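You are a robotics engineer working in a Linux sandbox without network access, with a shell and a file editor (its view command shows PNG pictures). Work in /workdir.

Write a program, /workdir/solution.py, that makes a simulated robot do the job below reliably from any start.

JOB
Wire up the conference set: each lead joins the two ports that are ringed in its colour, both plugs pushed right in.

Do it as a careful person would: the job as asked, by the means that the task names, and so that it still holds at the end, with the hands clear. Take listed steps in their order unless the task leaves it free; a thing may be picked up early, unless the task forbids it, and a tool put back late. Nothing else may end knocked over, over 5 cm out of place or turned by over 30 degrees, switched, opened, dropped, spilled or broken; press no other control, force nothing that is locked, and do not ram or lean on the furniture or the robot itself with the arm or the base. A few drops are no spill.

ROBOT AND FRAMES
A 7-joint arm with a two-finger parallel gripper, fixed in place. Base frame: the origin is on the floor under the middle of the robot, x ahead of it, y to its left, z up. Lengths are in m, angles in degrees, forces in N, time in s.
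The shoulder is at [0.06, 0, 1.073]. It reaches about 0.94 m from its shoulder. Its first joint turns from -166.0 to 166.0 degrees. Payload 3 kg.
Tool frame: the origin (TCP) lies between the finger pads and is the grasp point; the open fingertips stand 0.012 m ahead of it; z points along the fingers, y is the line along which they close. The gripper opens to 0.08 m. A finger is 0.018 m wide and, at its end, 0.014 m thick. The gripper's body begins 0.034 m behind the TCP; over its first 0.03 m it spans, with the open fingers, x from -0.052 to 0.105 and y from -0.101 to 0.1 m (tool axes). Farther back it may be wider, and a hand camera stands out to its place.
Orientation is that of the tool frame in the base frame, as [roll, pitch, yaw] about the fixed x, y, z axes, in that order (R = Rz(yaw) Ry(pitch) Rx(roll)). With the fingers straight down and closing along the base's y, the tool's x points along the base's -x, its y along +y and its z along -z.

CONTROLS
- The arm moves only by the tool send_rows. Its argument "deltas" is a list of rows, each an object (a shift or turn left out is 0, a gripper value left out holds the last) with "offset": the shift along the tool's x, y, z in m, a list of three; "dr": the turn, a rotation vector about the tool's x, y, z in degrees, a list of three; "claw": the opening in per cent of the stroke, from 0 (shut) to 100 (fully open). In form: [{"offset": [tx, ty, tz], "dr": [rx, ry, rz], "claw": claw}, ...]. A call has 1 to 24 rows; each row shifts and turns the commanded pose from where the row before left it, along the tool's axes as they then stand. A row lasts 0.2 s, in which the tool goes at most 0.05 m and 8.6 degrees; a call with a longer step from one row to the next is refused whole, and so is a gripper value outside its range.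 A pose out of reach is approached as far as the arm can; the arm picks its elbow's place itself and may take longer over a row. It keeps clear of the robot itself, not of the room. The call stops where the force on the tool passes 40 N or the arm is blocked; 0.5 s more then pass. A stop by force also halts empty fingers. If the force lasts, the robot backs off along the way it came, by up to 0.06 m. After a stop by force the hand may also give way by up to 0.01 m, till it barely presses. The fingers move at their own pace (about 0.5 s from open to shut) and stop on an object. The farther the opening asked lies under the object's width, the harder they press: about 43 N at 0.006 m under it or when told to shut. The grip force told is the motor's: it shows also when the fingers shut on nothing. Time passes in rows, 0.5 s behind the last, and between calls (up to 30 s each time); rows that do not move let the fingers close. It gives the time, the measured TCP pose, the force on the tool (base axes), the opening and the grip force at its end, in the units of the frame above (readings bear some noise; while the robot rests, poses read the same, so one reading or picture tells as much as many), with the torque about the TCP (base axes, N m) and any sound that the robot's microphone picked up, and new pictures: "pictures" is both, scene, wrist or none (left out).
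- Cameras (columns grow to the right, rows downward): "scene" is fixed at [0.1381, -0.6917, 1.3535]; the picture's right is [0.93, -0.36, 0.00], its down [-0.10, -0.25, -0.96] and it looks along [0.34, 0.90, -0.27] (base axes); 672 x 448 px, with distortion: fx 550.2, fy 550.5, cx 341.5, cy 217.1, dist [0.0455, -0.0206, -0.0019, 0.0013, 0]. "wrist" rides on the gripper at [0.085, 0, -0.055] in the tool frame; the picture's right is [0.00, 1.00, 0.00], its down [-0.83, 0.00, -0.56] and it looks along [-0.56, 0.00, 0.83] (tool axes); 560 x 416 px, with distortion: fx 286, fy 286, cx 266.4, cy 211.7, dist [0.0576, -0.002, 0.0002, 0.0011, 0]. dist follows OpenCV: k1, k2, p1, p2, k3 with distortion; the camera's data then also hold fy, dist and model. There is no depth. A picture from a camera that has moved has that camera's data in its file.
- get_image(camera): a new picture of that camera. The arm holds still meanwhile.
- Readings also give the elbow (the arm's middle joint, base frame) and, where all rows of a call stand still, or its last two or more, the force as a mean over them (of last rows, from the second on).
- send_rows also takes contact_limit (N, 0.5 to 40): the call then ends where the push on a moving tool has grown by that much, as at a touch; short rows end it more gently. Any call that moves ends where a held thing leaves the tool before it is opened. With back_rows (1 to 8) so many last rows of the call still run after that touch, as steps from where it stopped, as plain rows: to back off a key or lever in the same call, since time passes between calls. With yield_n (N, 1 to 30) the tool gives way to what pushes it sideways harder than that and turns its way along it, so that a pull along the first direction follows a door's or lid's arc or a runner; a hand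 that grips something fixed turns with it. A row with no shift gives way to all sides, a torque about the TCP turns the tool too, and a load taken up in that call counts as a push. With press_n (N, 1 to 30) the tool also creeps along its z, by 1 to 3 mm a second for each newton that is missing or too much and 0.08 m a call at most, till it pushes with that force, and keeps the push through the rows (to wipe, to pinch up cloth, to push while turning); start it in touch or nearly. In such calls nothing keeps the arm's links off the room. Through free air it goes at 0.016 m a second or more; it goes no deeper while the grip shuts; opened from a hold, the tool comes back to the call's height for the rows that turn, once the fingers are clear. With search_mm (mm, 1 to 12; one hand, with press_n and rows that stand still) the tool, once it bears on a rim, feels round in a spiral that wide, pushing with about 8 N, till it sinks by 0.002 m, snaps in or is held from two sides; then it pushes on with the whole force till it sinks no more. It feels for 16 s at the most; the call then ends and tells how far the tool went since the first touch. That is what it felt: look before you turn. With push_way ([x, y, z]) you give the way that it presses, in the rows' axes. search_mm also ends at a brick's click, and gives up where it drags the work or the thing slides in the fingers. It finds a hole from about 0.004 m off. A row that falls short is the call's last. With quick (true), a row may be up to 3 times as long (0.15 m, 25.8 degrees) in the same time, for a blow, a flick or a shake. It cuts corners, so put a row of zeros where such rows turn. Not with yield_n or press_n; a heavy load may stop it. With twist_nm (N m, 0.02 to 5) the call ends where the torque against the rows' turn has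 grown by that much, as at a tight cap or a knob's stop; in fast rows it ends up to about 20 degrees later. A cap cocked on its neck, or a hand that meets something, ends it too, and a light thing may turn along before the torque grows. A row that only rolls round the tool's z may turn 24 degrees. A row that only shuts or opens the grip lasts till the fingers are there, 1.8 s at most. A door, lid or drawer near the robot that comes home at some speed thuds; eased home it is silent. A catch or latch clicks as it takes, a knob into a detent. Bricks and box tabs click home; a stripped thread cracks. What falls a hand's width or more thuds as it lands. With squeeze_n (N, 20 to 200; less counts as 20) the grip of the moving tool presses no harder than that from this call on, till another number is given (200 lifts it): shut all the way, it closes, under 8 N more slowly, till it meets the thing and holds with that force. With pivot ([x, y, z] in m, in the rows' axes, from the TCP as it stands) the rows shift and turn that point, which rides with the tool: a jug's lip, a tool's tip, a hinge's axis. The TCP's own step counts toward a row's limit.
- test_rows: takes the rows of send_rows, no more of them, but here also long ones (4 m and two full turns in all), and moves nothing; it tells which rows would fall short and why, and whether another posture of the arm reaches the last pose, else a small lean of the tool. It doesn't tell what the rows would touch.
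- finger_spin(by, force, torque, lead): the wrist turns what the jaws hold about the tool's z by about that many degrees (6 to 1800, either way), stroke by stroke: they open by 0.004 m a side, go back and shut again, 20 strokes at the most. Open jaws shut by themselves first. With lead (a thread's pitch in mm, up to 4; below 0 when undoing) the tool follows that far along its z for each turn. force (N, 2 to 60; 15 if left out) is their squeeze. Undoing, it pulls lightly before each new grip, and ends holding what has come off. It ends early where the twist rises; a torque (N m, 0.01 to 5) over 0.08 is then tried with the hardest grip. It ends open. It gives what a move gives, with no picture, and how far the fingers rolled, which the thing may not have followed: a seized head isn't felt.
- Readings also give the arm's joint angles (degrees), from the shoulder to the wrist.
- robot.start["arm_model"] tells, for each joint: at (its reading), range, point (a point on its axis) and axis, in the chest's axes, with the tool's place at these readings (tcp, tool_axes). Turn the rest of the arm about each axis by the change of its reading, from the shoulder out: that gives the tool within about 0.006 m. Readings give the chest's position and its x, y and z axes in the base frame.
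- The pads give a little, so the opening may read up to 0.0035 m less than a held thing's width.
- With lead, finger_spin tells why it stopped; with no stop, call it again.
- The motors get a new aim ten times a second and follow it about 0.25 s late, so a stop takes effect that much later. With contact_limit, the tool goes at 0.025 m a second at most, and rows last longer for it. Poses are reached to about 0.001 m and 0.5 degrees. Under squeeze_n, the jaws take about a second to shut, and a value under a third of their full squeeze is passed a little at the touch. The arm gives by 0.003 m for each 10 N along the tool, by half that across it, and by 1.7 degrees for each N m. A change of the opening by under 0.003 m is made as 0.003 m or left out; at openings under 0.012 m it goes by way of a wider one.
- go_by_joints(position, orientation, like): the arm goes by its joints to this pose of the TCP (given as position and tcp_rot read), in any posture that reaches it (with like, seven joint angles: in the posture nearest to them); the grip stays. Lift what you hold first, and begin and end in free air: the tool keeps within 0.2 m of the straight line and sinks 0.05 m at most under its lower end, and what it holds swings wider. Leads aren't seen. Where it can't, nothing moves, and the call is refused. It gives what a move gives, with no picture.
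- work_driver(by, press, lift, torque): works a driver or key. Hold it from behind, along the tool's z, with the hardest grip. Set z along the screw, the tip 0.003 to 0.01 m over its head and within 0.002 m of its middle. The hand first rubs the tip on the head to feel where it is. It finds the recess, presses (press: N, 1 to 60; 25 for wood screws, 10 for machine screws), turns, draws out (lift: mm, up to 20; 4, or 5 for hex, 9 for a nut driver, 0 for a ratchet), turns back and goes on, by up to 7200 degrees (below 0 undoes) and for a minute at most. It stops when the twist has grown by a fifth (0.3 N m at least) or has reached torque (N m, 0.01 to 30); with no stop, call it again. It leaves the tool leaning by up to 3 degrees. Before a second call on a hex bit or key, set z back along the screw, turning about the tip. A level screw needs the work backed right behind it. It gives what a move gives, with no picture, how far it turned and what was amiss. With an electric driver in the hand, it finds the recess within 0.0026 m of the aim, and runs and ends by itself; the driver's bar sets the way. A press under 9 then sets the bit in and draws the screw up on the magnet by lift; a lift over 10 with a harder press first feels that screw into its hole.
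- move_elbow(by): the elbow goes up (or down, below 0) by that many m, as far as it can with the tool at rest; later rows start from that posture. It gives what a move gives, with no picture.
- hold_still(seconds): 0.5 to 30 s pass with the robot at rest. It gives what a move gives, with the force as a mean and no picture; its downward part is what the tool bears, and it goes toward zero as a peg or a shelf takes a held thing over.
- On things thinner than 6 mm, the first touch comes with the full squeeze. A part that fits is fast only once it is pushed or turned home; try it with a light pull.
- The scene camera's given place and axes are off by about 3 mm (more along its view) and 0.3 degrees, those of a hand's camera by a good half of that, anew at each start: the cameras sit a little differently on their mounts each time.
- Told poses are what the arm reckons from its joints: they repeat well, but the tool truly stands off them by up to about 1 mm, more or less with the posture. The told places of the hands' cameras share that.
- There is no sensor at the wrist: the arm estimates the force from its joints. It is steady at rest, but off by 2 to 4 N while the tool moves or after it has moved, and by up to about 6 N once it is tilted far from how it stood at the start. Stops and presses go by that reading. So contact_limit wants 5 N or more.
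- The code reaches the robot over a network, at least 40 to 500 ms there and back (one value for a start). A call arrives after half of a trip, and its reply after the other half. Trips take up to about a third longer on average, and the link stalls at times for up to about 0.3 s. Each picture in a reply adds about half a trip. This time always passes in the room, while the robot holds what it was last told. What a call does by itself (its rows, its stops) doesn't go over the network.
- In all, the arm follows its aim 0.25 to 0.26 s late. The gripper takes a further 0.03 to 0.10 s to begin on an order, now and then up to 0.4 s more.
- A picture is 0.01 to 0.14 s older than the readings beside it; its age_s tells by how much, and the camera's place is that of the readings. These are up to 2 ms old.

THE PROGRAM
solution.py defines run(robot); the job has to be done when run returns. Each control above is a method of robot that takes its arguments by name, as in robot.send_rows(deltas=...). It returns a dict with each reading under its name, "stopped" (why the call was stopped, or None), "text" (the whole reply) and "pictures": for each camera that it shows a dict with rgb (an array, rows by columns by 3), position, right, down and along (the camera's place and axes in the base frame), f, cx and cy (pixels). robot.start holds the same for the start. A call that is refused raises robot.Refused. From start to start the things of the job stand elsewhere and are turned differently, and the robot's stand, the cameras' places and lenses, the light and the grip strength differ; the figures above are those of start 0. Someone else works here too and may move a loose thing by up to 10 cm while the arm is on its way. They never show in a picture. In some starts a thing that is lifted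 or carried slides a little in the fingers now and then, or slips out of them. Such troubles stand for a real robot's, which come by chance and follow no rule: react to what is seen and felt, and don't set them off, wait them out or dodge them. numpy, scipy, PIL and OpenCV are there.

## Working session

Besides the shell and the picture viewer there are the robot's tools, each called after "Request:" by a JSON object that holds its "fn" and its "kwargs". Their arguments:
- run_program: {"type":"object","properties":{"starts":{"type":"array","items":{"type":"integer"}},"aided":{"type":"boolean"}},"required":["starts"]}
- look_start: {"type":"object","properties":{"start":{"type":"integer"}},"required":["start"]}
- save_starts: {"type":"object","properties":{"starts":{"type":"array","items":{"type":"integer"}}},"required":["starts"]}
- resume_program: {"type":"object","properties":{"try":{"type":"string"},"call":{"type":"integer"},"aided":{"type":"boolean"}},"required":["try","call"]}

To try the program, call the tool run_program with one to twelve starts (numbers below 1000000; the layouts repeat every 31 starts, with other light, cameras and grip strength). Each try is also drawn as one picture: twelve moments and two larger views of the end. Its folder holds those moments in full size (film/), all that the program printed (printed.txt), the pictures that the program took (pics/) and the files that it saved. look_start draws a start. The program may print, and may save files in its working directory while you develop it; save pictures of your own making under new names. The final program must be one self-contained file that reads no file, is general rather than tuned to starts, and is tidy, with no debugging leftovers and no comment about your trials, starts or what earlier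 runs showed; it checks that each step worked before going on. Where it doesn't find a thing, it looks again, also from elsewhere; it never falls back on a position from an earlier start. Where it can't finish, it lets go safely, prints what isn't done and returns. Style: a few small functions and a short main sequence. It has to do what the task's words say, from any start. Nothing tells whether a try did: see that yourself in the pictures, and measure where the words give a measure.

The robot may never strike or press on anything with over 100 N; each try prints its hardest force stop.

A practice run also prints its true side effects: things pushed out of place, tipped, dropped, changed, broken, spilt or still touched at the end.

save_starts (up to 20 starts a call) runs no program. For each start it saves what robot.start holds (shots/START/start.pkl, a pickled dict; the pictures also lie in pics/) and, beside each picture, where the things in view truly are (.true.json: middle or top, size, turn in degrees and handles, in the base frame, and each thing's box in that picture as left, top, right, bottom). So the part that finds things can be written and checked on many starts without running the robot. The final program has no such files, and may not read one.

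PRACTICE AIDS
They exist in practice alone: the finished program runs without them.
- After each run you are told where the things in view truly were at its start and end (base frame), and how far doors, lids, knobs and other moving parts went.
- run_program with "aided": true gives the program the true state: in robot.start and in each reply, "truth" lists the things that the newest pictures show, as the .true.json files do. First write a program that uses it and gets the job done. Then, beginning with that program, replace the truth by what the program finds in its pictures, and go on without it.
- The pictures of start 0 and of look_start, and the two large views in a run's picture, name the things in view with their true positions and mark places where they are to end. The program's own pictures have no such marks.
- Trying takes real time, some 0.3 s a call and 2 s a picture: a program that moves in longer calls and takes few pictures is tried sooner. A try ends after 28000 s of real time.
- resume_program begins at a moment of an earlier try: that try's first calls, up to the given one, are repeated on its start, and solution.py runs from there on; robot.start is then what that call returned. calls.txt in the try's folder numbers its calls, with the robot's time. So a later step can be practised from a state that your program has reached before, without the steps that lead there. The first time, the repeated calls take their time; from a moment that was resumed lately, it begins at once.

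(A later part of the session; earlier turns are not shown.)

```bash
cd /workdir; cat dev/p/d_act.py | head -520
```

```text
# ---------------------------------------------------------------- planning

@dataclass
class Surroundings:
    """What stands round a plug, as balls: other plugs, seated plugs and cables.

    tethers holds the two ends and the cable of each lead that is plugged in at both ends.
    """
    plugs: np.ndarray
    seated: np.ndarray
    cables: np.ndarray
    tethers: list


@dataclass
class Grasp:
    cost: float
    position: np.ndarray
    angles: np.ndarray
    opening: float
    held: Plug


@dataclass
class Nudge:
    """A stroke of the shut fingers: down at a place, then along the top."""
    cost: float
    position: np.ndarray
    tilt: float
    stroke: np.ndarray
    pressing: bool


def seated_plug(port):
    return Plug(port.colour, port.centre - PLUG_LENGTH / 2 * AHEAD, turned([0, port.angles[1], 0]))


def surroundings(patch, plug, ports):
    behind = plug.own(patch.cables[:, :3])
    own_cable = ((patch.cables[:, 4] == LABELS[plug.colour]) & (np.abs(behind[:, 0]) < 0.012)
                 & (-0.055 < behind[:, 1]) & (behind[:, 1] < 0.03))
    others = patch.cables[~own_cable, :4]
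    thick = (others[:, 3] > 0.004) & (others[:, 2] < 0.016)
    tethers = [(np.array([a.centre, b.centre])[:, :2] - [0, PLUG_LENGTH + BOOT_LENGTH],
                patch.cables[patch.cables[:, 4] == LABELS[a.colour], :2])
               for a, b in itertools.combinations(ports, 2) if a.colour == b.colour and a.filled and b.filled]
    return Surroundings(np.concatenate([others[thick]] + [other.balls() for other in patch.plugs if other is not plug]),
                        np.concatenate([others[:0]] + [seated_plug(port).balls() for port in ports if port.filled]),
                        others[~thick], tethers)


def overlap(balls, position, rotation, low, high):
    """How deep the deepest ball reaches into a box given in the tool's axes; below 0 if none does."""
    if not len(balls):
        return -1.0
    points = (balls[:, :3] - position) @ rotation
    beyond = np.maximum(low - points, points - high)
    return (balls[:, 3] - norm(np.maximum(beyond, 0)) - np.minimum(beyond.max(1), 0)).max()


def hand_is_clear(position, rotation, around):
    corners = position + HAND_CORNERS @ rotation.T
    solids = np.r_[around.plugs, around.seated]
    return (corners[:, 1].max() < -0.003 and corners[:, 2].min() > 0.008
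            and all(overlap(solids, position, rotation, *box) < 0 for box in HAND_BOXES))


def grasp_pose(plug, tilt, hold, heel, roll):
    """The tool's pose that holds the plug that far behind its front, with the fingers' heel that high on it."""
    rise = heel - PLUG_HEIGHT / 2 - (attitude([tilt, 0, 0]) @ FINGER_HEEL)[2]
    offset = np.array([0, PLUG_LENGTH / 2 - hold - rise * np.tan(np.radians(tilt)), rise])
    axes = plug.axes @ turned([0, roll, 0])
    level = attitude([tilt, 0, 0])
    return plug.centre + axes @ offset, axes @ level, Plug(plug.colour, -offset @ level, level.T)


def plan_grasp(hand, plug, port, around, cable_weight=1.0):
    """The grasp that best keeps other leads out from under and between the fingers, or None."""
    best = None
    wall_side = -np.sign(plug.axes[1, 0])
    holds = [port.hold] if port.hold > 0.02 else [port.hold, port.hold - 0.005, port.hold + 0.005]
    tilts = sorted({port.angles[0], max(port.angles[0], 22)})
    for tilt, hold, heel, roll in itertools.product(tilts, holds, (0.0015, 0.003, 0.0045), (0, 4, 8)):
        position, rotation, held = grasp_pose(plug, tilt, hold, heel, wall_side * roll)
        angles = angles_of(rotation @ FACING)
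        base = 0.04 * (tilt - tilts[0]) + 40 * abs(hold - port.hold) + 60 * heel + 0.04 * roll
        if (best and base > best.cost) or not hand.reaches(position, angles) or not hand_is_clear(position, rotation, around):
            continue
        for play in (0.006, 0.004, 0.0025):
            inner = plug.kind.width / 2 + play
            gap = np.array([[-0.009, -inner, -0.06], [0.009, inner, 0.012]])
            fingers = gap + FINGER_THICKNESS * np.array([[0, -1, 0], [0, 1, 0]])
            lowest = min((position + rotation @ [0.009, side, 0.012])[2] for side in fingers[:, 1])
            blocked = overlap(np.r_[around.plugs, around.seated], position, rotation, *fingers)
            if lowest < 0.001 or blocked > -0.001:
                continue
            cost = (base + 100 * (0.006 - play) + 400 * max(0, blocked + 0.004) + cable_weight * (
                1000 * np.clip(overlap(around.cables, position, rotation, *gap) + 0.0005, 0, 0.004)
                + 150 * np.clip(overlap(around.cables, position, rotation, *fingers), 0, 0.008)))
            if not best or cost < best.cost:
                best = Grasp(cost, position, angles, 2 * inner, held)
    return best


def plan_hook(hand, patch, plug, around):
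    """Where the heel of the shut fingers can come down behind the plug, or else behind its cable."""
    body = plug.balls()
    cable = patch.cables[(patch.cables[:, 4] == LABELS[plug.colour]) & (patch.cables[:, 2] < 0.012), :4]
    lead = np.r_[body, cable[plug.own(cable[:, :3])[:, 1] < -0.02]]
    best = None
    for anchor in [plug.centre + along * plug.axes[:, 1] for along in np.arange(0.008, -0.03, -0.004)] + list(lead[len(body)::4, :3]):
        beside = lead[(np.abs(lead[:, 0] - anchor[0]) < 0.016) & (np.abs(lead[:, 1] - anchor[1]) < 0.035)]
        along = plug.own(anchor)[1]
        on_body = along > -0.024
        for play, tilt in itertools.product((0.005, 0.0015), (20, 30)):
            heel = np.array([anchor[0], (beside[:, 1] + beside[:, 3]).max() + play, 0.005 if on_body else 0.0003])
            rotation = attitude([tilt, 0, 0])
            position = heel - rotation @ FINGER_HEEL
            fingers = np.array([[-0.009, -0.015, -0.06], [0.009, 0.015, 0.012]])
            if (heel[1] > (-0.041 if tilt == 20 else -0.026) or not hand.reaches(position, [tilt, 0, 0])
                    or overlap(np.r_[around.plugs, around.seated], position, rotation, *fingers) > 0):
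                continue
            foreign = around.cables[np.isin(around.cables[:, 0] + around.cables[:, 1], lead[:, 0] + lead[:, 1], invert=True)]
            cost = (25 * norm(anchor - plug.centre + 0.006 * plug.axes[:, 1]) + 60 * (0.005 - play) + 0.02 * (tilt - 20)
                    + (0 if on_body else 1.5) + 150 * np.clip(overlap(foreign, position, rotation, *fingers), 0, 0.008))
            if not best or cost < best.cost:
                best = Nudge(cost, position, tilt, (anchor[1] - heel[1]) * AHEAD + (plug.kind.width / 2 + 0.002) * on_body * AHEAD, False)
    return best


def plan_drag(hand, plug, around):
    """Where the flat of the shut fingers can press on the plug alone."""
    best = None
    for dx, dy in itertools.product((0, -0.007, 0.007, -0.014, 0.014), (0, -0.004, 0.004)):
        position = plug.centre + [dx, dy, PLUG_HEIGHT / 2 + FINGER_HEEL[2]]
        rotation = attitude([0, 0, 0])
        fingers = np.array([[-0.009, -0.015, -0.06], [0.009, 0.015, 0.0135]])
        if (hand.reaches(position, [0, 0, 0]) and hand_is_clear(position, rotation, around)
                and overlap(around.plugs, position, rotation, *fingers) < 0):
            cost = 0.8 + 20 * abs(dx) + 50 * abs(dy) + 300 * np.clip(overlap(around.cables, position, rotation, *fingers), 0, 0.005)
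            if not best or cost < best.cost:
                best = Nudge(cost, position, 0, np.zeros(3), True)
    return best


def strain(around, start, stroke):
    """By how much a stroke of the fingers would overstretch a lead that is plugged in at both ends."""
    track = start[:2] + np.linspace(0, 1, 8)[:, None] * stroke[:2] - [0, 0.02]
    return max([0] + [norm(ends - track[-1]).sum() - norm(ends[0] - ends[1]) - LEAST_SLACK
                      for ends, cable in around.tethers if (norm(cable[:, None] - track) < 0.02).any()])


def plan_nudge(hand, patch, plug, port, around, futile=()):
    """The hook or drag that brings the plug to where it can be grasped, or None. Futile strokes are avoided."""
    means = [nudge for nudge in (plan_hook(hand, patch, plug, around), plan_drag(hand, plug, around)) if nudge]
    best = None
    for dx, y in itertools.product(np.arange(-0.06, 0.061, 0.015), {min(plug.centre[1], NEAR_ROW), -0.122, -0.137, -0.152, -0.167}):
        shift = np.array([dx, y - plug.centre[1], 0])
        ways = [nudge for nudge in means if nudge.pressing or abs(dx) < -0.6 * shift[1]]
        if not ways or norm(shift) < 0.012:
            continue
        way = min(ways, key=lambda nudge: nudge.cost)
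        stroke = way.stroke + shift * (1.1 if way.pressing else 1)
        cost = (way.cost + 8 * abs(shift[1]) + 16 * abs(dx) + 15 * max(0, -shift @ plug.axes[:, 1])
                + 200 * strain(around, way.position, stroke)
                + 3 * sum(old @ stroke > 0.6 * norm(old) * norm(stroke) for old in futile))
        if (best and cost > best.cost) or not hand.reaches(way.position + stroke, [way.tilt, 0, 0]):
            continue
        half = np.array([plug.kind.width / 2 + 0.002, PLUG_LENGTH / 2 + plug.kind.tip, 0.01])
        shoved = max(overlap(around.plugs, plug.centre + part * shift, plug.axes, -half, half) for part in np.linspace(0.2, 1, 7))
        grasp = plan_grasp(hand, plug.moved(shift), port, around, 0.2)
        cost += 250 * np.clip(shoved, 0, 0.012) + (grasp.cost if grasp else 6)
        if not best or cost < best.cost:
            best = Nudge(cost, way.position, way.tilt, stroke, way.pressing)
    return best


# ---------------------------------------------------------------- handling

def make_nudge(hand, nudge):
    angles = [nudge.tilt, 0, 0]
    if not hand.travel(hand.within_reach(nudge.position + 0.07 * UP, angles), angles, opening=0):
        return
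    hand.follow([(nudge.position + 0.015 * UP, angles)], 0.02, contact_limit=12)
    hand.follow([(nudge.position, angles)], 0.002, contact_limit=7)
    if hand.position[2] < nudge.position[2] + 0.005:
        hand.shift(nudge.stroke, 0.006, **({'press_n': 6} if nudge.pressing else {'contact_limit': 9}))
        free = hand.position + 0.007 * nudge.pressing * UP
        hand.follow([(free, angles), (free - nudge.stroke * min(1, 0.025 / norm(nudge.stroke)), angles)], 0.01)
    hand.rise(0.06, contact_limit=12)


def holds_plug(hand, colour):
    return -0.0035 < hand.reply['opening'] - KINDS[colour].width < 0.001


def take(hand, plug, grasp):
    """Shuts the fingers on the plug if it still lies there; tells whether it alone is between them."""
    along = attitude(grasp.angles)[:, 2]
    above = hand.within_reach(grasp.position + 0.07 * UP - 0.02 * along, grasp.angles)
    if not hand.travel(above, grasp.angles, opening=grasp.opening):
        return False
    seen = fit_plug([hand.look()], plug, [0.003, 0.003, 0.0002, 0.3, 3])
    if seen.match < 0.7 or norm(seen.centre - plug.centre) > 0.004:
        return False
    correction = (seen.centre - plug.centre) * [0.5, 0.5, 0]
    position = grasp.position + correction
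    hand.follow([(position - 0.02 * along, grasp.angles)], 0.02)
    hand.follow([(position, grasp.angles)], 0.003, contact_limit=8)
    if norm(hand.position - position) < 0.003:
        hand.grip(0)
        if holds_plug(hand, plug.colour):
            lean = np.degrees(np.arctan2(*(plug.axes[:, 2] @ hand.rotation)[::2]))
            centre = (plug.centre + correction - hand.position) @ hand.rotation * [1, 0, 1]
            grasp.held = Plug(plug.colour, centre, turned([0, lean, 0]) @ FLAT_IN_HAND)
            return True
        hand.grip(grasp.opening)
    hand.rise(0.05)
    return False


def pose_at_port(held, port, offset):
    """The tool's pose that lines the held plug up with the port, its tip at that offset from the mouth."""
    rotation = seated_plug(port).axes @ held.axes.T
    return port.centre + offset - held.kind.tip * AHEAD - rotation @ held.front, angles_of(rotation @ FACING)


def measure_held(hand, held):
    """Sees how the plug sits in the fingers: as it was taken, as it has slid, or None if it is lost or far out."""
    position, rotation = hand.position, hand.rotation
    guess = Plug(held.colour, position + rotation @ held.centre, rotation @ held.axes)
    view = hand.look()
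    column, row = view.project(guess.centre).round().astype(int)
    view.labels[:row, column - 15:column + 16] = HIDDEN
    seen = fit_plug([view], guess, [0.002, 1e-5, 0.002, 3, 0.2])
    rise = guess.own(seen.front + held.kind.tip * seen.axes[:, 1])[2]
    pitch = angles_of(guess.axes.T @ seen.axes)[0]
    if seen.match < 0.6 or not holds_plug(hand, held.colour) or abs(pitch) > 8:
        return None
    if abs(rise) < 0.0012 and abs(pitch) < 3:
        return held
    return Plug(held.colour, (seen.centre - position) @ rotation * [1, 0, 1], rotation.T @ seen.axes)


def push_in(hand, held, port):
    """Enters the port, feeling for it if the tip meets the rim, and pushes; tells whether the plug snapped home."""
    def tip():
        return hand.position + hand.rotation @ held.front - port.centre + held.kind.tip * AHEAD

    hand.sounds.discard('snap')
    hand.shift(0.01 * AHEAD, 0.0007, contact_limit=7)
    if tip()[1] < ENTERED:
        hand.send([{}] * 3, press_n=12, search_mm=4, push_way=hand.rotation[1].tolist())
    if tip()[1] < ENTERED and norm(tip()[::2]) > 0.0012:
        hand.shift(-0.7 * tip() * [1, 0, 1], 0.001)
    for least_depth, give, force in ((0.0015, 0.008, 24), (0.0035, 0.015, 36)):
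        if 'snap' not in hand.sounds and tip()[1] > least_depth:
            hand.shift((held.kind.tip - tip()[1] + give) * AHEAD, 0.001, contact_limit=force)
    return 'snap' in hand.sounds


def let_go(hand, held):
    hand.shift(-0.001 * AHEAD)
    hand.grip(held.kind.width + 0.012)
    hand.shift(np.array([0, -0.015, 0.05]))


def insert(hand, taken, port):
    """Carries the held plug to the port and plugs it in; tells whether it is home."""
    above = np.array([0, -0.025, 0.025])
    waiting = above + (0.034 + 0.0007 * abs(port.angles[1])) * np.sign(hand.shoulder[0] - port.centre[0]) * RIGHT
    if not hand.travel(*pose_at_port(taken, port, waiting), 0.08, 0.02, contact_limit=14):
        return False
    for _ in range(3):
        held = measure_held(hand, taken)
        if held is None:
            return False
        way = [pose_at_port(held, port, offset) for offset in (above, -0.018 * AHEAD, -0.01 * AHEAD)]
        if hand.follow(way, 0.01) and hand.follow([pose_at_port(held, port, -0.003 * AHEAD)], 0.0015) and push_in(hand, held, port):
            let_go(hand, held)
            return True
        hand.shift(-(held.kind.tip + 0.012) * AHEAD, 0.004)
        hand.follow([pose_at_port(taken, port, above), pose_at_port(taken, port, waiting)], 0.015)
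    return False


def put_down(hand, grasp):
    """Lays whatever the fingers hold back where it was taken."""
    if hand.reply['opening'] > 0.002:
        hand.travel(grasp.position + 0.03 * UP, grasp.angles, 0.08, 0.02)
        hand.follow([(grasp.position + 0.003 * UP, grasp.angles)], 0.003, contact_limit=7)
    hand.grip(grasp.opening)
    hand.rise(0.05)


def see_seated(hand, port):
    """The plug that stands in the port, or None."""
    hand.travel(port.centre + turned([0, port.angles[1], 0]) @ [0, -0.06, 0.05], port.angles, opening=STROKE)
    view = hand.look()
    circle = np.array([[np.cos(a), 0, np.sin(a)] for a in np.arange(24) * np.pi / 12])
    ring = [view.project(port.centre + radius * circle).round().astype(np.int32) for radius in RING_RADII]
    cv2.fillPoly(view.labels, ring, HIDDEN)
    cv2.polylines(view.labels, ring, True, HIDDEN, 3)
    plug = fit_plug([view], seated_plug(port), [0.001, 0.004, 0.0002, 0.2, 1])
    return plug if plug.match > 0.7 and plug.front[1] > -plug.kind.tip else None


def press_home(hand, plug, port):
    """Grips a plug that stands out of its port, and pushes it right in."""
    position, rotation, held = grasp_pose(plug, port.angles[0], port.hold, 0.0015, 0)
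    angles = angles_of(rotation @ FACING)
    hand.follow([(position + 0.025 * UP, angles)], 0.01, opening=plug.kind.width + 0.012)
    if hand.follow([(position, angles)], 0.003, contact_limit=8):
        hand.grip(0)
        if holds_plug(hand, plug.colour):
            push_in(hand, held, port)
    let_go(hand, held)


def make_sure(hand, port):
    """Looks at the port and presses its plug home if it stands out; tells whether a plug is right in."""
    plug = see_seated(hand, port)
    if plug and plug.front[1] < -SEATED_GAP:
        press_home(hand, plug, port)
        plug = see_seated(hand, port)
    return bool(plug) and plug.front[1] > -SEATED_GAP


# ---------------------------------------------------------------- the job

def spot_plugs(view):
    """Rough places of the loose plugs in one view, as (colour, place)."""
    spots = []
    for colour, label in LABELS.items():
        thickness = view.thickness(label)
        rows, columns = np.nonzero(thickness[:FREE_ROWS] > 0.008)
        places = view.on_plane(view.rays(np.c_[columns, rows]), 2, PLUG_HEIGHT / 2) if len(rows) else np.zeros((0, 3))
        radii = thickness[rows, columns] * view.depth(places)
        for i in np.argsort(-radii):
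            if (0.005 < radii[i] < 0.016 and -0.225 < places[i, 1] < 0.02
                    and all(other != colour or norm(place - places[i]) > 0.04 for other, place in spots)):
                spots.append((colour, places[i]))
    return spots


class Job:
    """Keeps track of the ports and of where loose plugs were last seen."""

    def __init__(self, hand, ports):
        self.hand, self.ports, self.spots = hand, ports, []

    def glance(self, x):
        view = self.hand.glance(x)
        fresh = [(colour, place) for colour, place in spot_plugs(view) if abs(place[0] - x) < 0.2]
        self.spots = fresh + [(colour, old) for colour, old in self.spots if abs(old[0] - x) > 0.13
                              and all(colour != other or norm(old - new) > 0.05 for other, new in fresh)]
        return view

    def places(self, colour):
        return [place for other, place in self.spots if other == colour]

    def mate(self, port):
        return next(other for other in self.ports if other.colour == port.colour and other is not port)

    def port_for(self, plug):
        """The free port at the plug's own end of its lead."""
        free = [port for port in self.ports if port.colour == plug.colour and not port.filled]
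        return max(free, key=lambda port: port.centre[0] * plug.axes[0, 1], default=None)

    def locate(self, port):
        """Finds the loose plug that belongs to the port's end of its lead; gives it with its patch."""
        mate = self.mate(port)
        side = np.sign(port.centre[0] - mate.centre[0])
        xs = [other.centre[0] for other in self.ports]
        stations = sorted(np.arange(min(xs) - 0.2, max(xs) + 0.15, 0.19), key=lambda x: abs(x - port.centre[0]))
        tried = []
        for _ in range(12):
            known = [place for place in self.places(port.colour) if all(norm(place - old) > 0.04 for old in tried)]
            if stations and (not known or len(known) + len(tried) + mate.filled < 2):
                self.glance(stations.pop(0))
            elif known:
                guess = max(known, key=lambda place: side * place[0])
                outermost = len(known) > 1 and not tried
                view = self.glance(guess[0])
                place = min(self.places(port.colour), key=lambda place: norm(place - guess), default=None)
                if place is not None and abs(place[0] - guess[0]) < 0.05:
                    patch = Patch(self.hand, place, view)
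                    own = [plug for plug in patch.plugs if plug.colour == port.colour
                           and (self.port_for(plug) is port or outermost and abs(plug.axes[0, 1]) < 0.7)]
                    if own:
                        return min(own, key=lambda plug: norm(plug.centre - place)), patch
                    tried.append(place)
        return None, None

    def inspect(self):
        """Looks at every port to see whether its plug is right in."""
        self.hand.sounds.discard('pop')
        for port in sorted(self.ports, key=lambda port: port.centre[0], reverse=self.hand.position[0] > 0):
            port.filled = make_sure(self.hand, port)

    def clear_front(self, port):
        """Draws other leads' plugs out from where this port's lead would shut them in."""
        middle = port.centre[0] + 0.03 * np.sign(self.mate(port).centre[0] - port.centre[0])
        for _ in range(3):
            view = self.glance(middle)
            close = [place for colour, place in self.spots
                     if colour != port.colour and abs(place[0] - middle) < 0.09 and place[1] > NEAR_ROW]
            if not close:
                return
            place = min(close, key=lambda place: place[1])
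            patch = Patch(self.hand, place, view)
            plug = next((plug for plug in patch.plugs if norm(plug.centre - place) < 0.02 and self.port_for(plug)), None)
            nudge = plug and plan_nudge(self.hand, patch, plug, self.port_for(plug), surroundings(patch, plug, self.ports))
            if nudge is None or nudge.cost > 7:
                return
            make_nudge(self.hand, nudge)

    def connect(self, port, daring, waiting=()):
        """Tries to fill one port, first dealing with leads that lie on its plug or keep the hand from it."""
        self.clear_front(port)
        limit, nudges = daring, []
        for _ in range(6):
            if 'pop' in self.hand.sounds:
                self.inspect()
            plug, patch = (None, None) if port.filled else self.locate(port)
            if plug is None:
                return
            upper = [other for other in map(self.port_for, patch.lying_on(plug)) if other and other not in waiting]
            around = surroundings(patch, plug, self.ports)
            grasp = None if upper else plan_grasp(self.hand, plug, port, around)
            if upper:
                waiting += (port, upper[0])
                self.connect(upper[0], daring, waiting)
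            elif grasp is None or grasp.cost > limit:
                futile = [stroke for place, stroke in nudges if norm(place - plug.centre) < 0.005]
                nudge = plan_nudge(self.hand, patch, plug, port, around, futile)
                if nudge is None or nudge.cost > 4 + daring:
                    return
                make_nudge(self.hand, nudge)
                nudges.append((plug.centre, nudge.stroke))
                limit = daring
            elif take(self.hand, plug, grasp):
                port.filled = insert(self.hand, grasp.held, port)
                self.spots = [spot for spot in self.spots if spot[0] != port.colour]
                if port.filled:
                    return
                put_down(self.hand, grasp)
            else:
                limit = max(0.6, grasp.cost - 0.3)


ORDER = [('yellow', True), ('purple', False), ('purple', True), ('red', True), ('green', True),
         ('blue', False), ('blue', True), ('yellow', False), ('red', False), ('green', False)]


def run(robot):
    hand = Hand(robot)
    ports = measure_ports(hand) if find_row(hand) else []
    if len(ports) < 2 * len(KINDS):
        print(f'Not done: only {len(ports)} ringed ports were found, so no lead is plugged in.')
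        return
    ports.sort(key=lambda port: ORDER.index((port.colour, port.on_hub)))
    job = Job(hand, ports)
    for daring in (2.5, 4, 8, 8):
        for port in ports:
            if not port.filled:
                job.connect(port, daring)
        job.inspect()
        if all(port.filled for port in ports):
            break
    hand.travel(np.array([hand.position[0], -0.2, 0.2]), [10, 0, 0])
    for port in ports:
        if not port.filled:
            print(f'Not done: {port} has no plug.')
```

```bash
cd /workdir; cat dev/p/b_ports.py dev/p/c_leads.py
```

```text
# ---------------------------------------------------------------- the ports

@dataclass
class Sighting:
    """A ring in one picture: the rays through its two rims and a rough place from its size."""
    colour: str
    view: View
    rims: list
    centre: np.ndarray
    distance: float


@dataclass(eq=False)
class Port:
    colour: str
    centre: np.ndarray
    on_hub: bool = False
    angles: tuple = (10, 0, 0)
    hold: float = 0.018
    filled: bool = False

    def __str__(self):
        return f"the {self.colour} port of {'the hub' if self.on_hub else 'its device'}"


def sight_rings(view):
    found = []
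    for colour, label in LABELS.items():
        contours, tree = cv2.findContours((view.labels == label).astype(np.uint8), cv2.RETR_CCOMP, cv2.CHAIN_APPROX_NONE)
        for index, inner in enumerate(contours):
            if tree[0, index, 3] < 0 or len(inner) < 16:
                continue
            outer = contours[tree[0, index, 3]]
            (middle, size, _), area = cv2.fitEllipse(outer), cv2.contourArea(outer)
            if (1.3 * cv2.contourArea(inner) < area < 4 * cv2.contourArea(inner)
                    and abs(np.pi / 4 * size[0] * size[1] / area - 1) < 0.04
                    and norm(np.subtract(middle, cv2.fitEllipse(inner)[0])) < 0.08 * size[1]):
                rims = [view.rays(rim[np.linspace(0, len(rim) - 1, 32).astype(int)]) for rim in (outer, inner)]
                distance = sum(RING_RADII) / sum(norm(rim[:, None] - rim).max() / 2 for rim in rims)
                centre = view.told_origin + distance * view.rays(middle)[0] @ view.told_axes
                found.append(Sighting(colour, view, rims, centre, distance))
    return found


def rough_row(hand, sightings):
    """Lays the row's frame along the line that most rings lie on; tells whether there is one."""
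    centres = np.array([s.centre for s in sightings]).reshape(-1, 3)
    ranges = np.array([s.distance for s in sightings])
    best = np.zeros(len(centres), bool)
    for a, b in itertools.combinations(centres, 2):
        if norm(b - a) > 0.12 and abs(b[2] - a[2]) < 0.04:
            on_line = norm(np.cross(centres - a, (b - a) / norm(b - a))) < 0.01 + 0.06 * ranges
            best = on_line if on_line.sum() > best.sum() else best
    if best.sum() < 3:
        return False
    middle = np.average(centres[best], 0, ranges[best] ** -2)
    normal = np.linalg.svd((centres[best] - middle)[:, :2] / ranges[best, None])[2][1]
    normal *= np.sign(normal @ middle[:2])
    hand.origin = middle - PORT_HEIGHT * UP
    hand.axes = turned([0, 0, np.degrees(np.arctan2(-normal[0], normal[1]))])
    return True


def find_row(hand):
    """Finds the row in the first pictures, or else by looking round from further back."""
    sightings = [s for picture in hand.robot.start['pictures'].values() for s in sight_rings(View(picture))]
    back = hand.position - 0.1 * hand.position * [1, 1, 0] / norm(hand.position[:2])
    for yaw in (0, 40, 80, -40, -80):
        if rough_row(hand, sightings):
            return True
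        hand.follow([(back, [10, 0, yaw])])
        sightings += sight_rings(hand.look())
    return rough_row(hand, sightings)


def group_rings(hand, sightings):
    """Sorts the sightings by ring, and keeps the two rings of each colour that were seen most."""
    groups = []
    for colour in KINDS:
        own = []
        for s in sorted((s for s in sightings if s.colour == colour), key=lambda s: s.distance):
            if norm(((s.centre - hand.origin) @ hand.axes - PORT_HEIGHT * UP)[1:]) < 0.03 + 0.1 * s.distance:
                same = [group for group in own if norm(group[0].centre - s.centre) < 0.07]
                same[0].append(s) if same else own.append([s])
        groups += sorted(own, key=len)[-2:]
    return groups


def adjust_row(hand, groups):
    """Fits the row's frame, the rings and the camera's mount to all rims seen; gives the ports."""
    entries = [(number, s) for number, group in enumerate(groups) for s in group]
    ring = np.array([number for number, _ in entries])
    origins = (np.array([s.view.told_origin for _, s in entries]) - hand.origin) @ hand.axes
    axes = np.array([s.view.told_axes for _, s in entries]) @ hand.axes
    rims = np.array([s.rims for _, s in entries])

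    def misfit(x):
        mount, (yaw, offset, blur), centres = x[:6], x[6:9], x[9:].reshape(-1, 3)
        frame = turned([0, 0, yaw])
        eyes = ((origins + mount[:3] @ axes) @ frame - offset * AHEAD - centres[ring])[:, None, None]
        ways = rims @ (Rotation.from_rotvec(mount[3:]).as_matrix().T @ axes @ frame)[:, None]
        reach = -eyes[..., 1] / ways[..., 1]
        radii = norm(eyes + ways * reach[..., None])
        rim_error = (radii - np.array(RING_RADII)[:, None]) / reach - np.array([[blur], [-blur]])
        return np.r_[rim_error.ravel() / 0.008, mount[:3] / 0.002, mount[3:] / 0.003, centres[:, 1] / 0.0005]

    guess = (np.array([group[0].centre for group in groups]) - hand.origin) @ hand.axes * [1, 0, 1]
    x = least_squares(misfit, np.r_[hand.mount, 0, 0, 0, guess.ravel()], loss='soft_l1', x_scale='jac').x
    centres = x[9:].reshape(-1, 3)
    lift = (np.median(centres[:, 2]) - PORT_HEIGHT) * UP
    hand.mount, hand.axes = x[:6], hand.axes @ turned([0, 0, x[6]])
    hand.origin = hand.origin + hand.axes @ (x[7] * AHEAD + lift)
    return [Port(group[0].colour, centre - lift) for group, centre in zip(groups, centres)]


def sweep_rings(hand):
    """Looks along the row both ways, and again from nearer by, till all rings are seen."""
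    sightings = []
    for back, height, stride in ((0.28, 0.17, 0.2), (0.22, 0.14, 0.1)):
        for way in (1, -1):
            for x in way * np.arange(stride / 2, 1, stride):
                sightings += sight_rings(hand.look_from(np.array([x, -back, height]), 20))
                groups = group_rings(hand, sightings)
                if len(groups) == 2 * len(KINDS):
                    return sightings
                ends = [way * (group[0].centre - hand.origin) @ hand.axes[:, 0] for group in groups]
                if way * x > max(ends, default=0.3):
                    break
    return sightings


def choose_approach(hand, port, ports):
    """Leans the hand back as far as the device's height and the arm's reach ask for."""
    beside = [other for other in ports if other is not port and norm(other.centre - port.centre) < 0.07]
    port.on_hub = bool(beside)
    least, port.hold = (10, 0.018) if port.on_hub else TALL_DEVICES.get(port.colour, (10, 0.018))
    inward = np.sign(hand.shoulder[0] - port.centre[0])
    options = [(tilt, 0, 0) for tilt in (10, 16, 22, 27) if tilt >= least]
    if KINDS[port.colour].round_tip:
        options += [(27, inward * roll, 0) for roll in (8, 16, 22, 28)]
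    seated = port.centre + [0, -0.015, 0.01]
    port.angles = next((angles for angles in options if hand.reaches(seated, angles)), options[-1])


def measure_ports(hand):
    """Finds all ports, then measures each from close by with the hand as it will plug it."""
    sightings = sweep_rings(hand)
    if len(group_rings(hand, sightings)) < 3:
        return []
    ports = adjust_row(hand, group_rings(hand, sightings))
    close_views = {}
    for port in sorted(ports, key=lambda port: port.centre[0]):
        choose_approach(hand, port, ports)
        hand.travel(port.centre + turned([0, port.angles[1], 0]) @ [0, -0.05, 0.027], port.angles, 0.07, opening=STROKE)
        close_views[port] = hand.look()
        sightings += sight_rings(close_views[port])
    hub = np.median([port.centre[0] for port in ports])
    for yaw in (-45, 45):
        sightings += sight_rings(hand.look_from(hub * RIGHT + turned([0, 0, yaw]) @ [0, -0.27, 0.17], 12, yaw))
    for roll in (35, -35):
        hand.travel(hub * RIGHT + PORT_HEIGHT * UP + turned([0, roll, 0]) @ [0, -0.1, 0.075], [15, roll, 0])
        sightings += sight_rings(hand.look())
    groups = group_rings(hand, sightings)
    measured = adjust_row(hand, groups)
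    for port, group in zip(measured, groups):
        choose_approach(hand, port, measured)
        close = [s for s in group for old, view in close_views.items()
                 if s.view is view and old.colour == port.colour and abs(old.centre[0] - port.centre[0]) < 0.03]
        if close:
            view = close[0].view.place(hand.origin, hand.axes, hand.mount)
            rims = [view.on_plane(rim, 1, port.centre[1])[:, ::2] for rim in close[0].rims]
            port.centre[::2] = least_squares(
                lambda centre: np.concatenate([norm(rim - centre) - radius for rim, radius in zip(rims, RING_RADII)]),
                port.centre[::2]).x
    hand.left_bound = min(port.centre[0] for port in measured) - ROOM_BESIDE_ROW
    return measured


# ---------------------------------------------------------------- the leads

@dataclass
class Plug:
    """A plug's body: its middle, and its axes (across, towards the tip, up) as columns."""
    colour: str
    centre: np.ndarray
    axes: np.ndarray
    match: float = 0.0
    misfit: float = np.inf

    @property
    def kind(self):
        return KINDS[self.colour]

    @property
    def front(self):
        return self.centre + PLUG_LENGTH / 2 * self.axes[:, 1]

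    def own(self, points):
        return (points - self.centre) @ self.axes

    def moved(self, by):
        return Plug(self.colour, self.centre + by, self.axes)

    def rested(self):
        """The plug laid flat on the top, unless it clearly lies on something."""
        if self.centre[2] > PLUG_HEIGHT / 2 + 0.0013:
            return self
        return Plug(self.colour, np.r_[self.centre[:2], PLUG_HEIGHT / 2], turned([0, 0, angles_of(self.axes)[2]]))

    def balls(self):
        """The plug filled with balls: rows of x, y, z, radius."""
        side, end = self.kind.width / 2 - 0.0025, PLUG_LENGTH / 2
        body = [(x, y, z, 0.0025) for x in (-side, 0, side) for y in np.linspace(0.0025 - end, end - 0.0025, 6)
                for z in (-0.004, 0.004)]
        boot = [(0, -end - 0.003, 0, 0.0036), (0, -end - 0.008, 0, 0.003)]
        tip = [(x, end + y * (self.kind.tip - 0.002), 0, 0.0025) for x in (0.004 - side, side - 0.004) for y in (0.5, 1)]
        balls = np.array(body + boot + tip)
        return np.c_[self.centre + balls[:, :3] @ self.axes.T, balls[:, 3]]

    def shapes(self):
        """Corner points of the body, the boot and the tip, each a convex shape."""
        half = np.array([self.kind.width - 0.0004, PLUG_LENGTH, PLUG_HEIGHT]) / 2
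        signs = np.array(list(itertools.product((-1, 1), repeat=3)))
        ways = np.array(list(itertools.product((0., 1.), repeat=3))[1:])
        body = np.concatenate([signs * (half + EDGE_RADIUS * (way / norm(way) - 1)) for way in ways])
        around = np.array([[np.cos(a), 0, np.sin(a)] for a in np.arange(8) * np.pi / 4])
        boot = np.r_[0.004 * around - half[1] * AHEAD, 0.0024 * around - (half[1] + BOOT_LENGTH + 0.002) * AHEAD]
        tip = signs * [half[0] - 0.003, self.kind.tip / 2, 0.004] + (half[1] + self.kind.tip / 2) * AHEAD
        return [self.centre + shape @ self.axes.T for shape in (body, boot, tip)]


def inside(view, corners, pixels):
    """How many pixels deep each pixel lies in the outline of a convex shape."""
    points = view.project(corners)
    outline = points[cv2.convexHull(points.astype(np.float32), returnPoints=False)[:, 0]]
    edges = np.roll(outline, -1, 0) - outline
    normals = edges[:, ::-1] * [-1, 1] / (norm(edges)[:, None] + 1e-9)
    return (normals @ pixels.T - (normals * outline).sum(1)[:, None]).min(0)


def fit_plug(views, guess, slack):
    """Moves a plug till its outline fits its colour in the views.

    slack is how unsure the guess is: across, along and up in m, then pitch and yaw in degrees.
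    """
    patches = []
    for view in views:
        spots = view.project(np.concatenate(guess.shapes()[:2]))
        low = np.maximum(spots.min(0).astype(int) - 12, 0)
        high = np.minimum(spots.max(0).astype(int) + 13, view.labels.shape[::-1])
        if (high - low > 24).all():
            rows, columns = np.mgrid[low[1]:high[1], low[0]:high[0]].reshape(2, -1)
            told = ~view.covered(LABELS[guess.colour])[rows, columns]
            patches.append((view, np.c_[columns, rows][told].astype(float), view.labels[rows, columns][told] > 0))
    if not patches:
        return Plug(guess.colour, guess.centre, guess.axes)

    def moved(x):
        x = x * slack
        return Plug(guess.colour, guess.centre + guess.axes @ x[:3], guess.axes @ turned([x[3], 0, x[4]]))

    def covers(x, softness):
        shapes = moved(x).shapes()[:2]
        return [0.5 + 0.5 * np.tanh(np.maximum(*(inside(view, shape, pixels) for shape in shapes)) / softness)
                for view, pixels, _ in patches]

    def misfit(x, softness):
        return np.concatenate([0.7 * (cover - own) for cover, (_, _, own) in zip(covers(x, softness), patches)] + [x])

    x = np.zeros(5)
    for softness in (4.0, 1.3):
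        x = least_squares(misfit, x, args=(softness,), method='lm', ftol=1e-4, xtol=1e-3, max_nfev=120).x
    plug = moved(x)
    plug.match = np.mean([cover @ own / (cover.sum() + 1) for cover, (_, _, own) in zip(covers(x, 0.5), patches)])
    plug.misfit = (misfit(x, 1.3) ** 2).sum()
    return plug


def lead_balls(views, x):
    """Balls around x that fit inside one colour in all views: rows of x, y, z, radius, label."""
    xs, ys = x + np.arange(-0.13, 0.13, 0.0015), np.arange(-0.245, 0.03, 0.0015)
    zs = np.r_[np.arange(0.0005, 0.016, 0.001), np.arange(0.017, 0.058, 0.002)]
    grid = np.stack(np.meshgrid(xs, ys, zs, indexing='ij'), -1).reshape(-1, len(zs), 3).astype(np.float32)
    pixels = [view.project(grid).astype(np.float32) for view in views]
    seen = [((spots > 0) & (spots < [view.labels.shape[1] - 1, FREE_ROWS])).all(-1) for view, spots in zip(views, pixels)]
    depths = [view.depth(grid).astype(np.float32) for view in views]
    on_face = (grid[..., 1] > -0.015) & (grid[..., 2] > 0.02)
    balls = []
    for label in LABELS.values():
        sizes = np.array([cv2.remap(view.thickness(label), spots, None, cv2.INTER_LINEAR) * depth
                          for view, spots, depth in zip(views, pixels, depths)])
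        told = np.array(seen)
        for view, spots, shown in zip(views, pixels, told):
            shown[:, :3] &= cv2.remap(view.covered(label).astype(np.uint8), spots[:, :3].copy(), None, cv2.INTER_NEAREST) == 0
        own = np.where(told, sizes, 1).min(0) * ((told.sum(0) > 1) & ~on_face)
        level = (own - 0.01 * zs * (own > 0)).argmax(1)
        size = own[np.arange(len(own)), level]
        largest = ndimage.maximum_filter(size.reshape(len(xs), -1), 5).ravel()
        column = np.flatnonzero((size > 0.001) & (size > 0.85 * largest))
        balls.append(np.c_[grid[column, level[column]], size[column], np.full(len(column), label)])
    return np.concatenate(balls)


def find_plugs(views, balls, colour):
    """Fits a plug, whichever way round it fits better, to each thick place of that colour."""
    own = balls[balls[:, 4] == LABELS[colour]]
    thick = own[(own[:, 3] > 0.0036) & (own[:, 2] < 0.026) & (own[:, 1] < 0.025)]
    found = []
    while len(thick) > 3:
        blob = norm(thick[:, :3] - thick[thick[:, 3].argmax(), :3]) < 0.028
        centre = np.average(thick[blob, :3], 0, thick[blob, 3] ** 4)
        thick = thick[~blob]
        near = own[norm(own[:, :3] - centre) < 0.035]
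        way = np.linalg.svd((near[:, :2] - centre[:2]) * (near[:, 2:3] < 0.02), full_matrices=False)[2][0]
        yaw = np.degrees(np.arctan2(-way[0], way[1]))
        centre[2] = np.clip(centre[2], PLUG_HEIGHT / 2, 0.012)
        fits = [fit_plug(views, Plug(colour, centre, turned([0, 0, yaw + flip])), [0.006, 0.008, 0.002, 3, 20])
                for flip in (0, 180)]
        best = min(fits, key=lambda plug: plug.misfit)
        if best.match > 0.75 and all(norm(best.centre - other.centre) > 0.012 for other in found):
            found.append(best.rested())
    return found


class Patch:
    """A stretch of the top, seen from three sides: its loose plugs, and its cables as balls."""

    def __init__(self, hand, place, glance):
        camera = np.array([place[0], min(-0.16, place[1] - 0.015), 0.19])
        self.views = [glance] + [hand.look_from(camera + aside * RIGHT, -8) for aside in (-0.06, 0.06)]
        balls = lead_balls(self.views, place[0])
        self.plugs = [plug for colour in KINDS for plug in find_plugs(self.views, balls, colour)]
        for plug in self.plugs:
            hidden = balls[:, 4] == LABELS[plug.colour]
            for view in self.views:
                spots = view.project(balls[:, :3])
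                hidden &= np.maximum(*(inside(view, shape, spots) for shape in plug.shapes()[:2])) > -2
            balls = balls[~hidden]
        balls[balls[:, 3] < 0.0032, 3] = CABLE_RADIUS
        balls[balls[:, 2] < 0.0042, 2] = CABLE_RADIUS
        self.cables = balls

    def lead(self, plug, length):
        """The plug and that much of its cable, as balls."""
        near = (self.cables[:, 4] == LABELS[plug.colour]) & (norm(self.cables[:, :3] - plug.centre) < length)
        return np.r_[plug.balls(), self.cables[near, :4]]

    def lying_on(self, plug):
        """The loose plugs that would be lifted along with this one."""
        found = []
        for other in self.plugs:
            gaps = self.lead(other, 0.1)[:, None, :3] - self.lead(plug, 0.14)[:, :3]
            crossing = norm(gaps[..., :2]) < 0.0035
            if other.colour != plug.colour and crossing.any() and gaps[crossing, 2].mean() > 0.001:
                found.append(other)
        return found
```

```bash
cd /workdir; cat dev/p/z_dbg.py; ls; ls runs | tail -20; cat dev/sm.sh dev/ev.sh dev/lg.sh dev/ed.py
```

```text
# ======== development logging
import time as _t, pickle as _pk
_L=open('log.txt','w');_N=[0];_H=[None]
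def _log(*a): print(*a,file=_L,flush=True)
def _m(p): return '('+' '.join('%.1f'%(x*1e3) for x in p)+')'
def _a(p): return '['+' '.join('%.1f'%x for x in p)+']'
_TR=open('truth.txt','w');_CAP=900;_TCAP=3000;_T0=_t.time()
class _Stop(Exception): pass
class _Rob:
    def __init__(s,r): s._r=r;s.n=0;s.truth=None
    def __getattr__(s,k):
        f=getattr(s._r,k)
        if k in('start','Refused'): return f
        def g(**kw):
            if s.n>_CAP or _t.time()-_T0>_TCAP: raise _Stop()
            r=f(**kw);s.n+=1
            if r.get('truth') is not None: s.truth=r['truth']
            if k=='get_image' and s.truth and s.n>30:
                h=_H[0];print('#%d'%s.n,' '.join(q['name'][0]+'(%.0f %.0f %.0f)'%tuple((np.array(q['centre'])-h.origin)@h.axes*1e3) for q in s.truth if q['name'].endswith(' plug')),file=_TR,flush=True)
            if k=='send_rows':
                o={a:b for a,b in kw.items() if a not in('deltas','push_way')};h=_H[0]
                if h and(o or r['stopped'] or r.get('heard')):
                    p=(np.array(r['position'])-h.origin)@h.axes
                    _log('     #%d'%s.n,o,_m(p),'F',_a(np.array(r['force'])@h.axes),'op %.1f'%(r['opening']*1e3),r.get('heard',''),(r['stopped'] or '')[:110],r.get('the tool went since the first touch',''))
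            return r
        return g
def _true(colour,c):
    h=_H[0];best=None
    for q in (h.robot.truth or []):
        if q['name']==colour+' plug':
            yw=q['yaw']-angles_of(h.axes)[2];pt=90-q['tilt'];a=turned([pt,0,yw])[:,1]
            ce=(np.array(q['centre'])-h.origin)@h.axes+a*(0.005-KINDS[colour].tip/2)
            if best is None or norm(ce-c)<norm(best[0]-c): best=(ce,pt,(yw+180)%360-180)
    return '' if best is None else 'TRUE-est %s pitch %d yaw %.0f'%(_m(best[0]-c),best[1],best[2])
_COL={1:(0,0,255),2:(0,200,200),3:(0,200,0),4:(255,80,0),5:(255,0,200)}
_S={}
def _draw(tag,pos,rot,half,stroke=None):
    patch,plug=_S['patch'],_S['plug'];x=plug.centre[0];K=1400
    px=lambda p:((np.atleast_2d(p)[:,:2]-[x-.13,0.02])*[K,-K]).astype(np.int32)
    im=np.full((int(.235*K),int(.26*K),3),255,np.uint8);cv2.line(im,(0,28),(999,28),(0,0,0),1)
    for b in patch.cables:
        c=_COL[int(b[4])];cv2.circle(im,tuple(map(int,px(b)[0])),max(1,int(b[3]*K)),c if b[2]<0.004 else tuple(int(a*.55) for a in c) if b[2]<0.012 else tuple(int(a*.35+160) for a in c),-1)
    for p in patch.plugs:
        for i,sh in enumerate(p.shapes()): cv2.fillConvexPoly(im,cv2.convexHull(px(sh)),_COL[LABELS[p.colour]] if i<2 else (150,150,150))
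    if pos is not None:
        for sg in(-1,1):
            q=pos+np.array([[a,sg*b,0.012] for a in(-.009,.009) for b in(half,half+.014)])@rot.T
            cv2.polylines(im,[cv2.convexHull(px(q))],True,(0,0,0),1)
        if stroke is not None: cv2.arrowedLine(im,tuple(map(int,px(pos)[0])),tuple(map(int,px(pos+stroke)[0])),(0,0,0),1)
    cv2.putText(im,'%d #%d %s %s'%(_N[0],_H[0].robot.n,plug.colour,tag),(3,16),0,0.5,(0,0,0),1)
    cv2.rectangle(im,(0,0),im.shape[1::-1],(0,0,0),1)
    cv2.imwrite('plan_%03d.png'%_N[0],im);_N[0]+=1
def _wrap(owner,name,after=None,before=None):
    f=owner[name] if isinstance(owner,dict) else getattr(owner,name)
    def g(*a,**k):
        if before: before(*a,**k)
        r=f(*a,**k)
        if after: after(r,*a,**k)
        return r
    owner.__setitem__(name,g) if isinstance(owner,dict) else setattr(owner,name,g)
_G=globals()
_wrap(Hand,'__init__',lambda r,h,rb:_H.__setitem__(0,h))
def _ports(r,h):
    _log('frame',h.origin.round(4),_a(angles_of(h.axes)),'mount',_m(h.mount[:3]),_a(np.degrees(h.mount[3:])),'#',h.robot.n)
    _log(' '.join('%s%s%s'%(p.colour[0],_m(p.centre),_a(p.angles[:2])) for p in sorted(r,key=lambda p:p.centre[0])))
    _pk.dump(dict(origin=h.origin,axes=h.axes,mount=h.mount,ports=[vars(p) for p in r]),open('frame.pkl','wb'))
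_wrap(_G,'measure_ports',_ports)
_wrap(Job,'connect',lambda r,j,p,*a:_log('== result',p,p.filled),lambda j,p,*a:_log('== connect',p,a[0],'FIRST'*(len(a)>1),'#%d t%.0f'%(j.hand.robot.n,j.hand.reply['clock'])))
def _loc(r,j,p):
    plug,patch=r
    if plug is None: _log('  NOT FOUND',[c[0]+_m(x[:2]) for c,x in j.spots]);return
    _S.update(plug=plug,patch=patch);_log('  found #%d'%j.hand.robot.n,_m(plug.centre),_a(angles_of(plug.axes)),_true(plug.colour,plug.centre))
_wrap(Job,'locate',_loc)
_wrap(_G,'plan_nudge',None,lambda h,patch,plug,*a:(_S.get('plug') is plug or _log('  CLEAR',plug.colour,_m(plug.centre)),_S.update(plug=plug,patch=patch)))
_wrap(_G,'see_seated',lambda r,h,p:_log('  seated',p,r and _m(r.front-p.centre),'' if p.filled==(r is not None and r.front[1]>-SEATED_GAP) else 'CHANGED'))
def _pg(r,h,plug,port,ar,*w):
    if not w: _log('  grasp',r and 'cost %.2f open %.0f at %s %s'%(r.cost,r.opening*1e3,_m(r.position),_a(r.angles)))
_wrap(_G,'plan_grasp',_pg)
def _pn(r,*a):
    _log('  nudge',r and 'cost %.2f %s tilt %d at %s by %s'%(r.cost,'drag' if r.pressing else 'hook',r.tilt,_m(r.position),_m(r.stroke)),'plan',_N[0])
    _draw('nudge %.1f'%r.cost,r.position,attitude([r.tilt,0,0]),0,r.stroke) if r else _draw('stuck',None,None,0)
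_wrap(_G,'plan_nudge',_pn)
_wrap(_G,'take',lambda r,h,p,g:_log('  pick_up',r,'op %.1f'%(h.reply['opening']*1e3),'plan',_N[0]-1),lambda h,p,g:_draw('grasp %.1f'%g.cost,g.position,attitude(g.angles),g.opening/2))
def _fp(r,views,guess,slack):
    if len(views)==1: _log('    fit #%d'%_H[0].robot.n,'d',_m(guess.own(r.centre)),_a(angles_of(guess.axes.T@r.axes)),'match %.2f'%r.match,'pitch %.1f'%angles_of(r.axes)[0],_true(r.colour,r.centre))
_wrap(_G,'fit_plug',_fp)
_wrap(Hand,'look',lambda r,h:_S.__setitem__('view',r))
def _mh(r,h,held):
    _S['k']=_S.get('k',0)+1
    g=h.position+h.rotation@held.centre
    _log('    held','NONE' if r is None else 'same' if r is held else 'CORRECTED',_true(held.colour,g),'nominal pitch %.1f'%angles_of(h.rotation@held.axes)[0],'sample',_S['k'])
    p=dict(_S['view'].picture)
    _pk.dump(dict(pic=p,origin=h.origin,axes=h.axes,mount=h.mount,pos=h.position,rot=h.rotation,held=vars(held),truth=h.robot.truth,n=h.robot.n),open('held_%03d.pkl'%_S['k'],'wb'))
_wrap(_G,'measure_held',_mh)
def _pi(r,h,held,port): _log('  push_in',r,'tip',_m(h.position+h.rotation@held.front-port.centre+held.kind.tip*AHEAD),h.sounds)
_wrap(_G,'push_in',_pi,lambda h,held,port:_log('  start tip',_m(h.position+h.rotation@held.front-port.centre+held.kind.tip*AHEAD),_a(angles_of(h.rotation@held.axes))))
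_run=run
def run(robot):
    import traceback
    t=_t.time()
    try: _run(_Rob(robot))
    except _Stop: _log('CAPPED')
    except Exception:
        _log(traceback.format_exc());raise
    _log('END calls',_H[0].robot.n,'real %.0f'%(_t.time()-t),'clock %.0f'%_H[0].reply['clock'],'from',_t.strftime('%H:%M:%S',_t.gmtime(t)))
dev
pics
runs
shots
solution.py
start0
viz
014_start15
014_start24
014_start3
014_start4
014_start5
014_start6
014_start8
014_start9
015_start12
015_start15
015_start16
015_start17
015_start18
015_start19
015_start20
015_start21
015_start22
015_start23
015_start25
015_start8
#!/bin/sh
# summary of a batch
cd /workdir
for d in $(ls -d runs/$1_start* | sort -t t -k3 -n); do f=$d/log.txt
c() { grep -c "$1" $f; }
echo "${d#runs/} $(tail -n1 $f | cut -c5-32) nudge $(c 'nudge cost') clear $(c CLEAR) pickF $(c 'pick_up False') pushF $(c 'push_in False') NONE $(c 'held NONE') NF $(c 'NOT FOUND') resF $(c 'result.*False') FIRST $(c FIRST) carry $(c "14}.*stopped") pop $(c ' pop') CH $(c CHANGED) left $(c 'left the tool') $(c 'result.*True')/10 $(grep -o 'CAPPED\|Traceback' $f) $(cat $d/printed.txt | grep -c 'Not done')"
done
#!/bin/sh
# events of a run, without the routine lines
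sh /workdir/dev/lg.sh /workdir/runs/$1/log.txt | grep -v '^     #.*\(cl7\|cl8\|search\|cl24\|cl36\) \|^     #.*cl1[24] .*op [0-9.]* *$\|^     #.*cl9 .*op [0-9.]* *$\|fit #\|held same\|start tip\|push_in True\|result.*True\|^frame\|^g(\|seated.*) *$' | sed 's/T-e.*//;s/ 6.5)/)/;s/\[0.0 0.0 /[/' | cut -c1-150
#!/bin/sh
# compact log view
sed -e 's/stopped in row \([0-9]*\): the force on the tool changed.*/STOP\1/' -e 's/stopped in row \([0-9]*\): it sank.*/SANK/' -e "s/{'contact_limit': \([0-9]*\)}/cl\1/" -e "s/{'press_n': 12, 'search_mm': .}/search/" -e 's/np.float64//g' -e 's/TRUE-est/T-e/' "$1" | sed 's,stopped in row \([0-9]*\): the force on the tool passed its limit at \([0-9]*\).*,LIMIT \2,' | cut -c1-200
def sub(f,a,b):
    f='/workdir/dev/p/'+f
    s=open(f).read(); assert s.count(a)==1,(f,a,s.count(a)); open(f,'w').write(s.replace(a,b))
def between(f,a,b,new):
    f='/workdir/dev/p/'+f
    s=open(f).read(); assert s.count(a)==1,(f,a,s.count(a)); i=s.index(a); j=s.index(b,i+1) if b else len(s); open(f,'w').write(s[:i]+new+s[j:])
```

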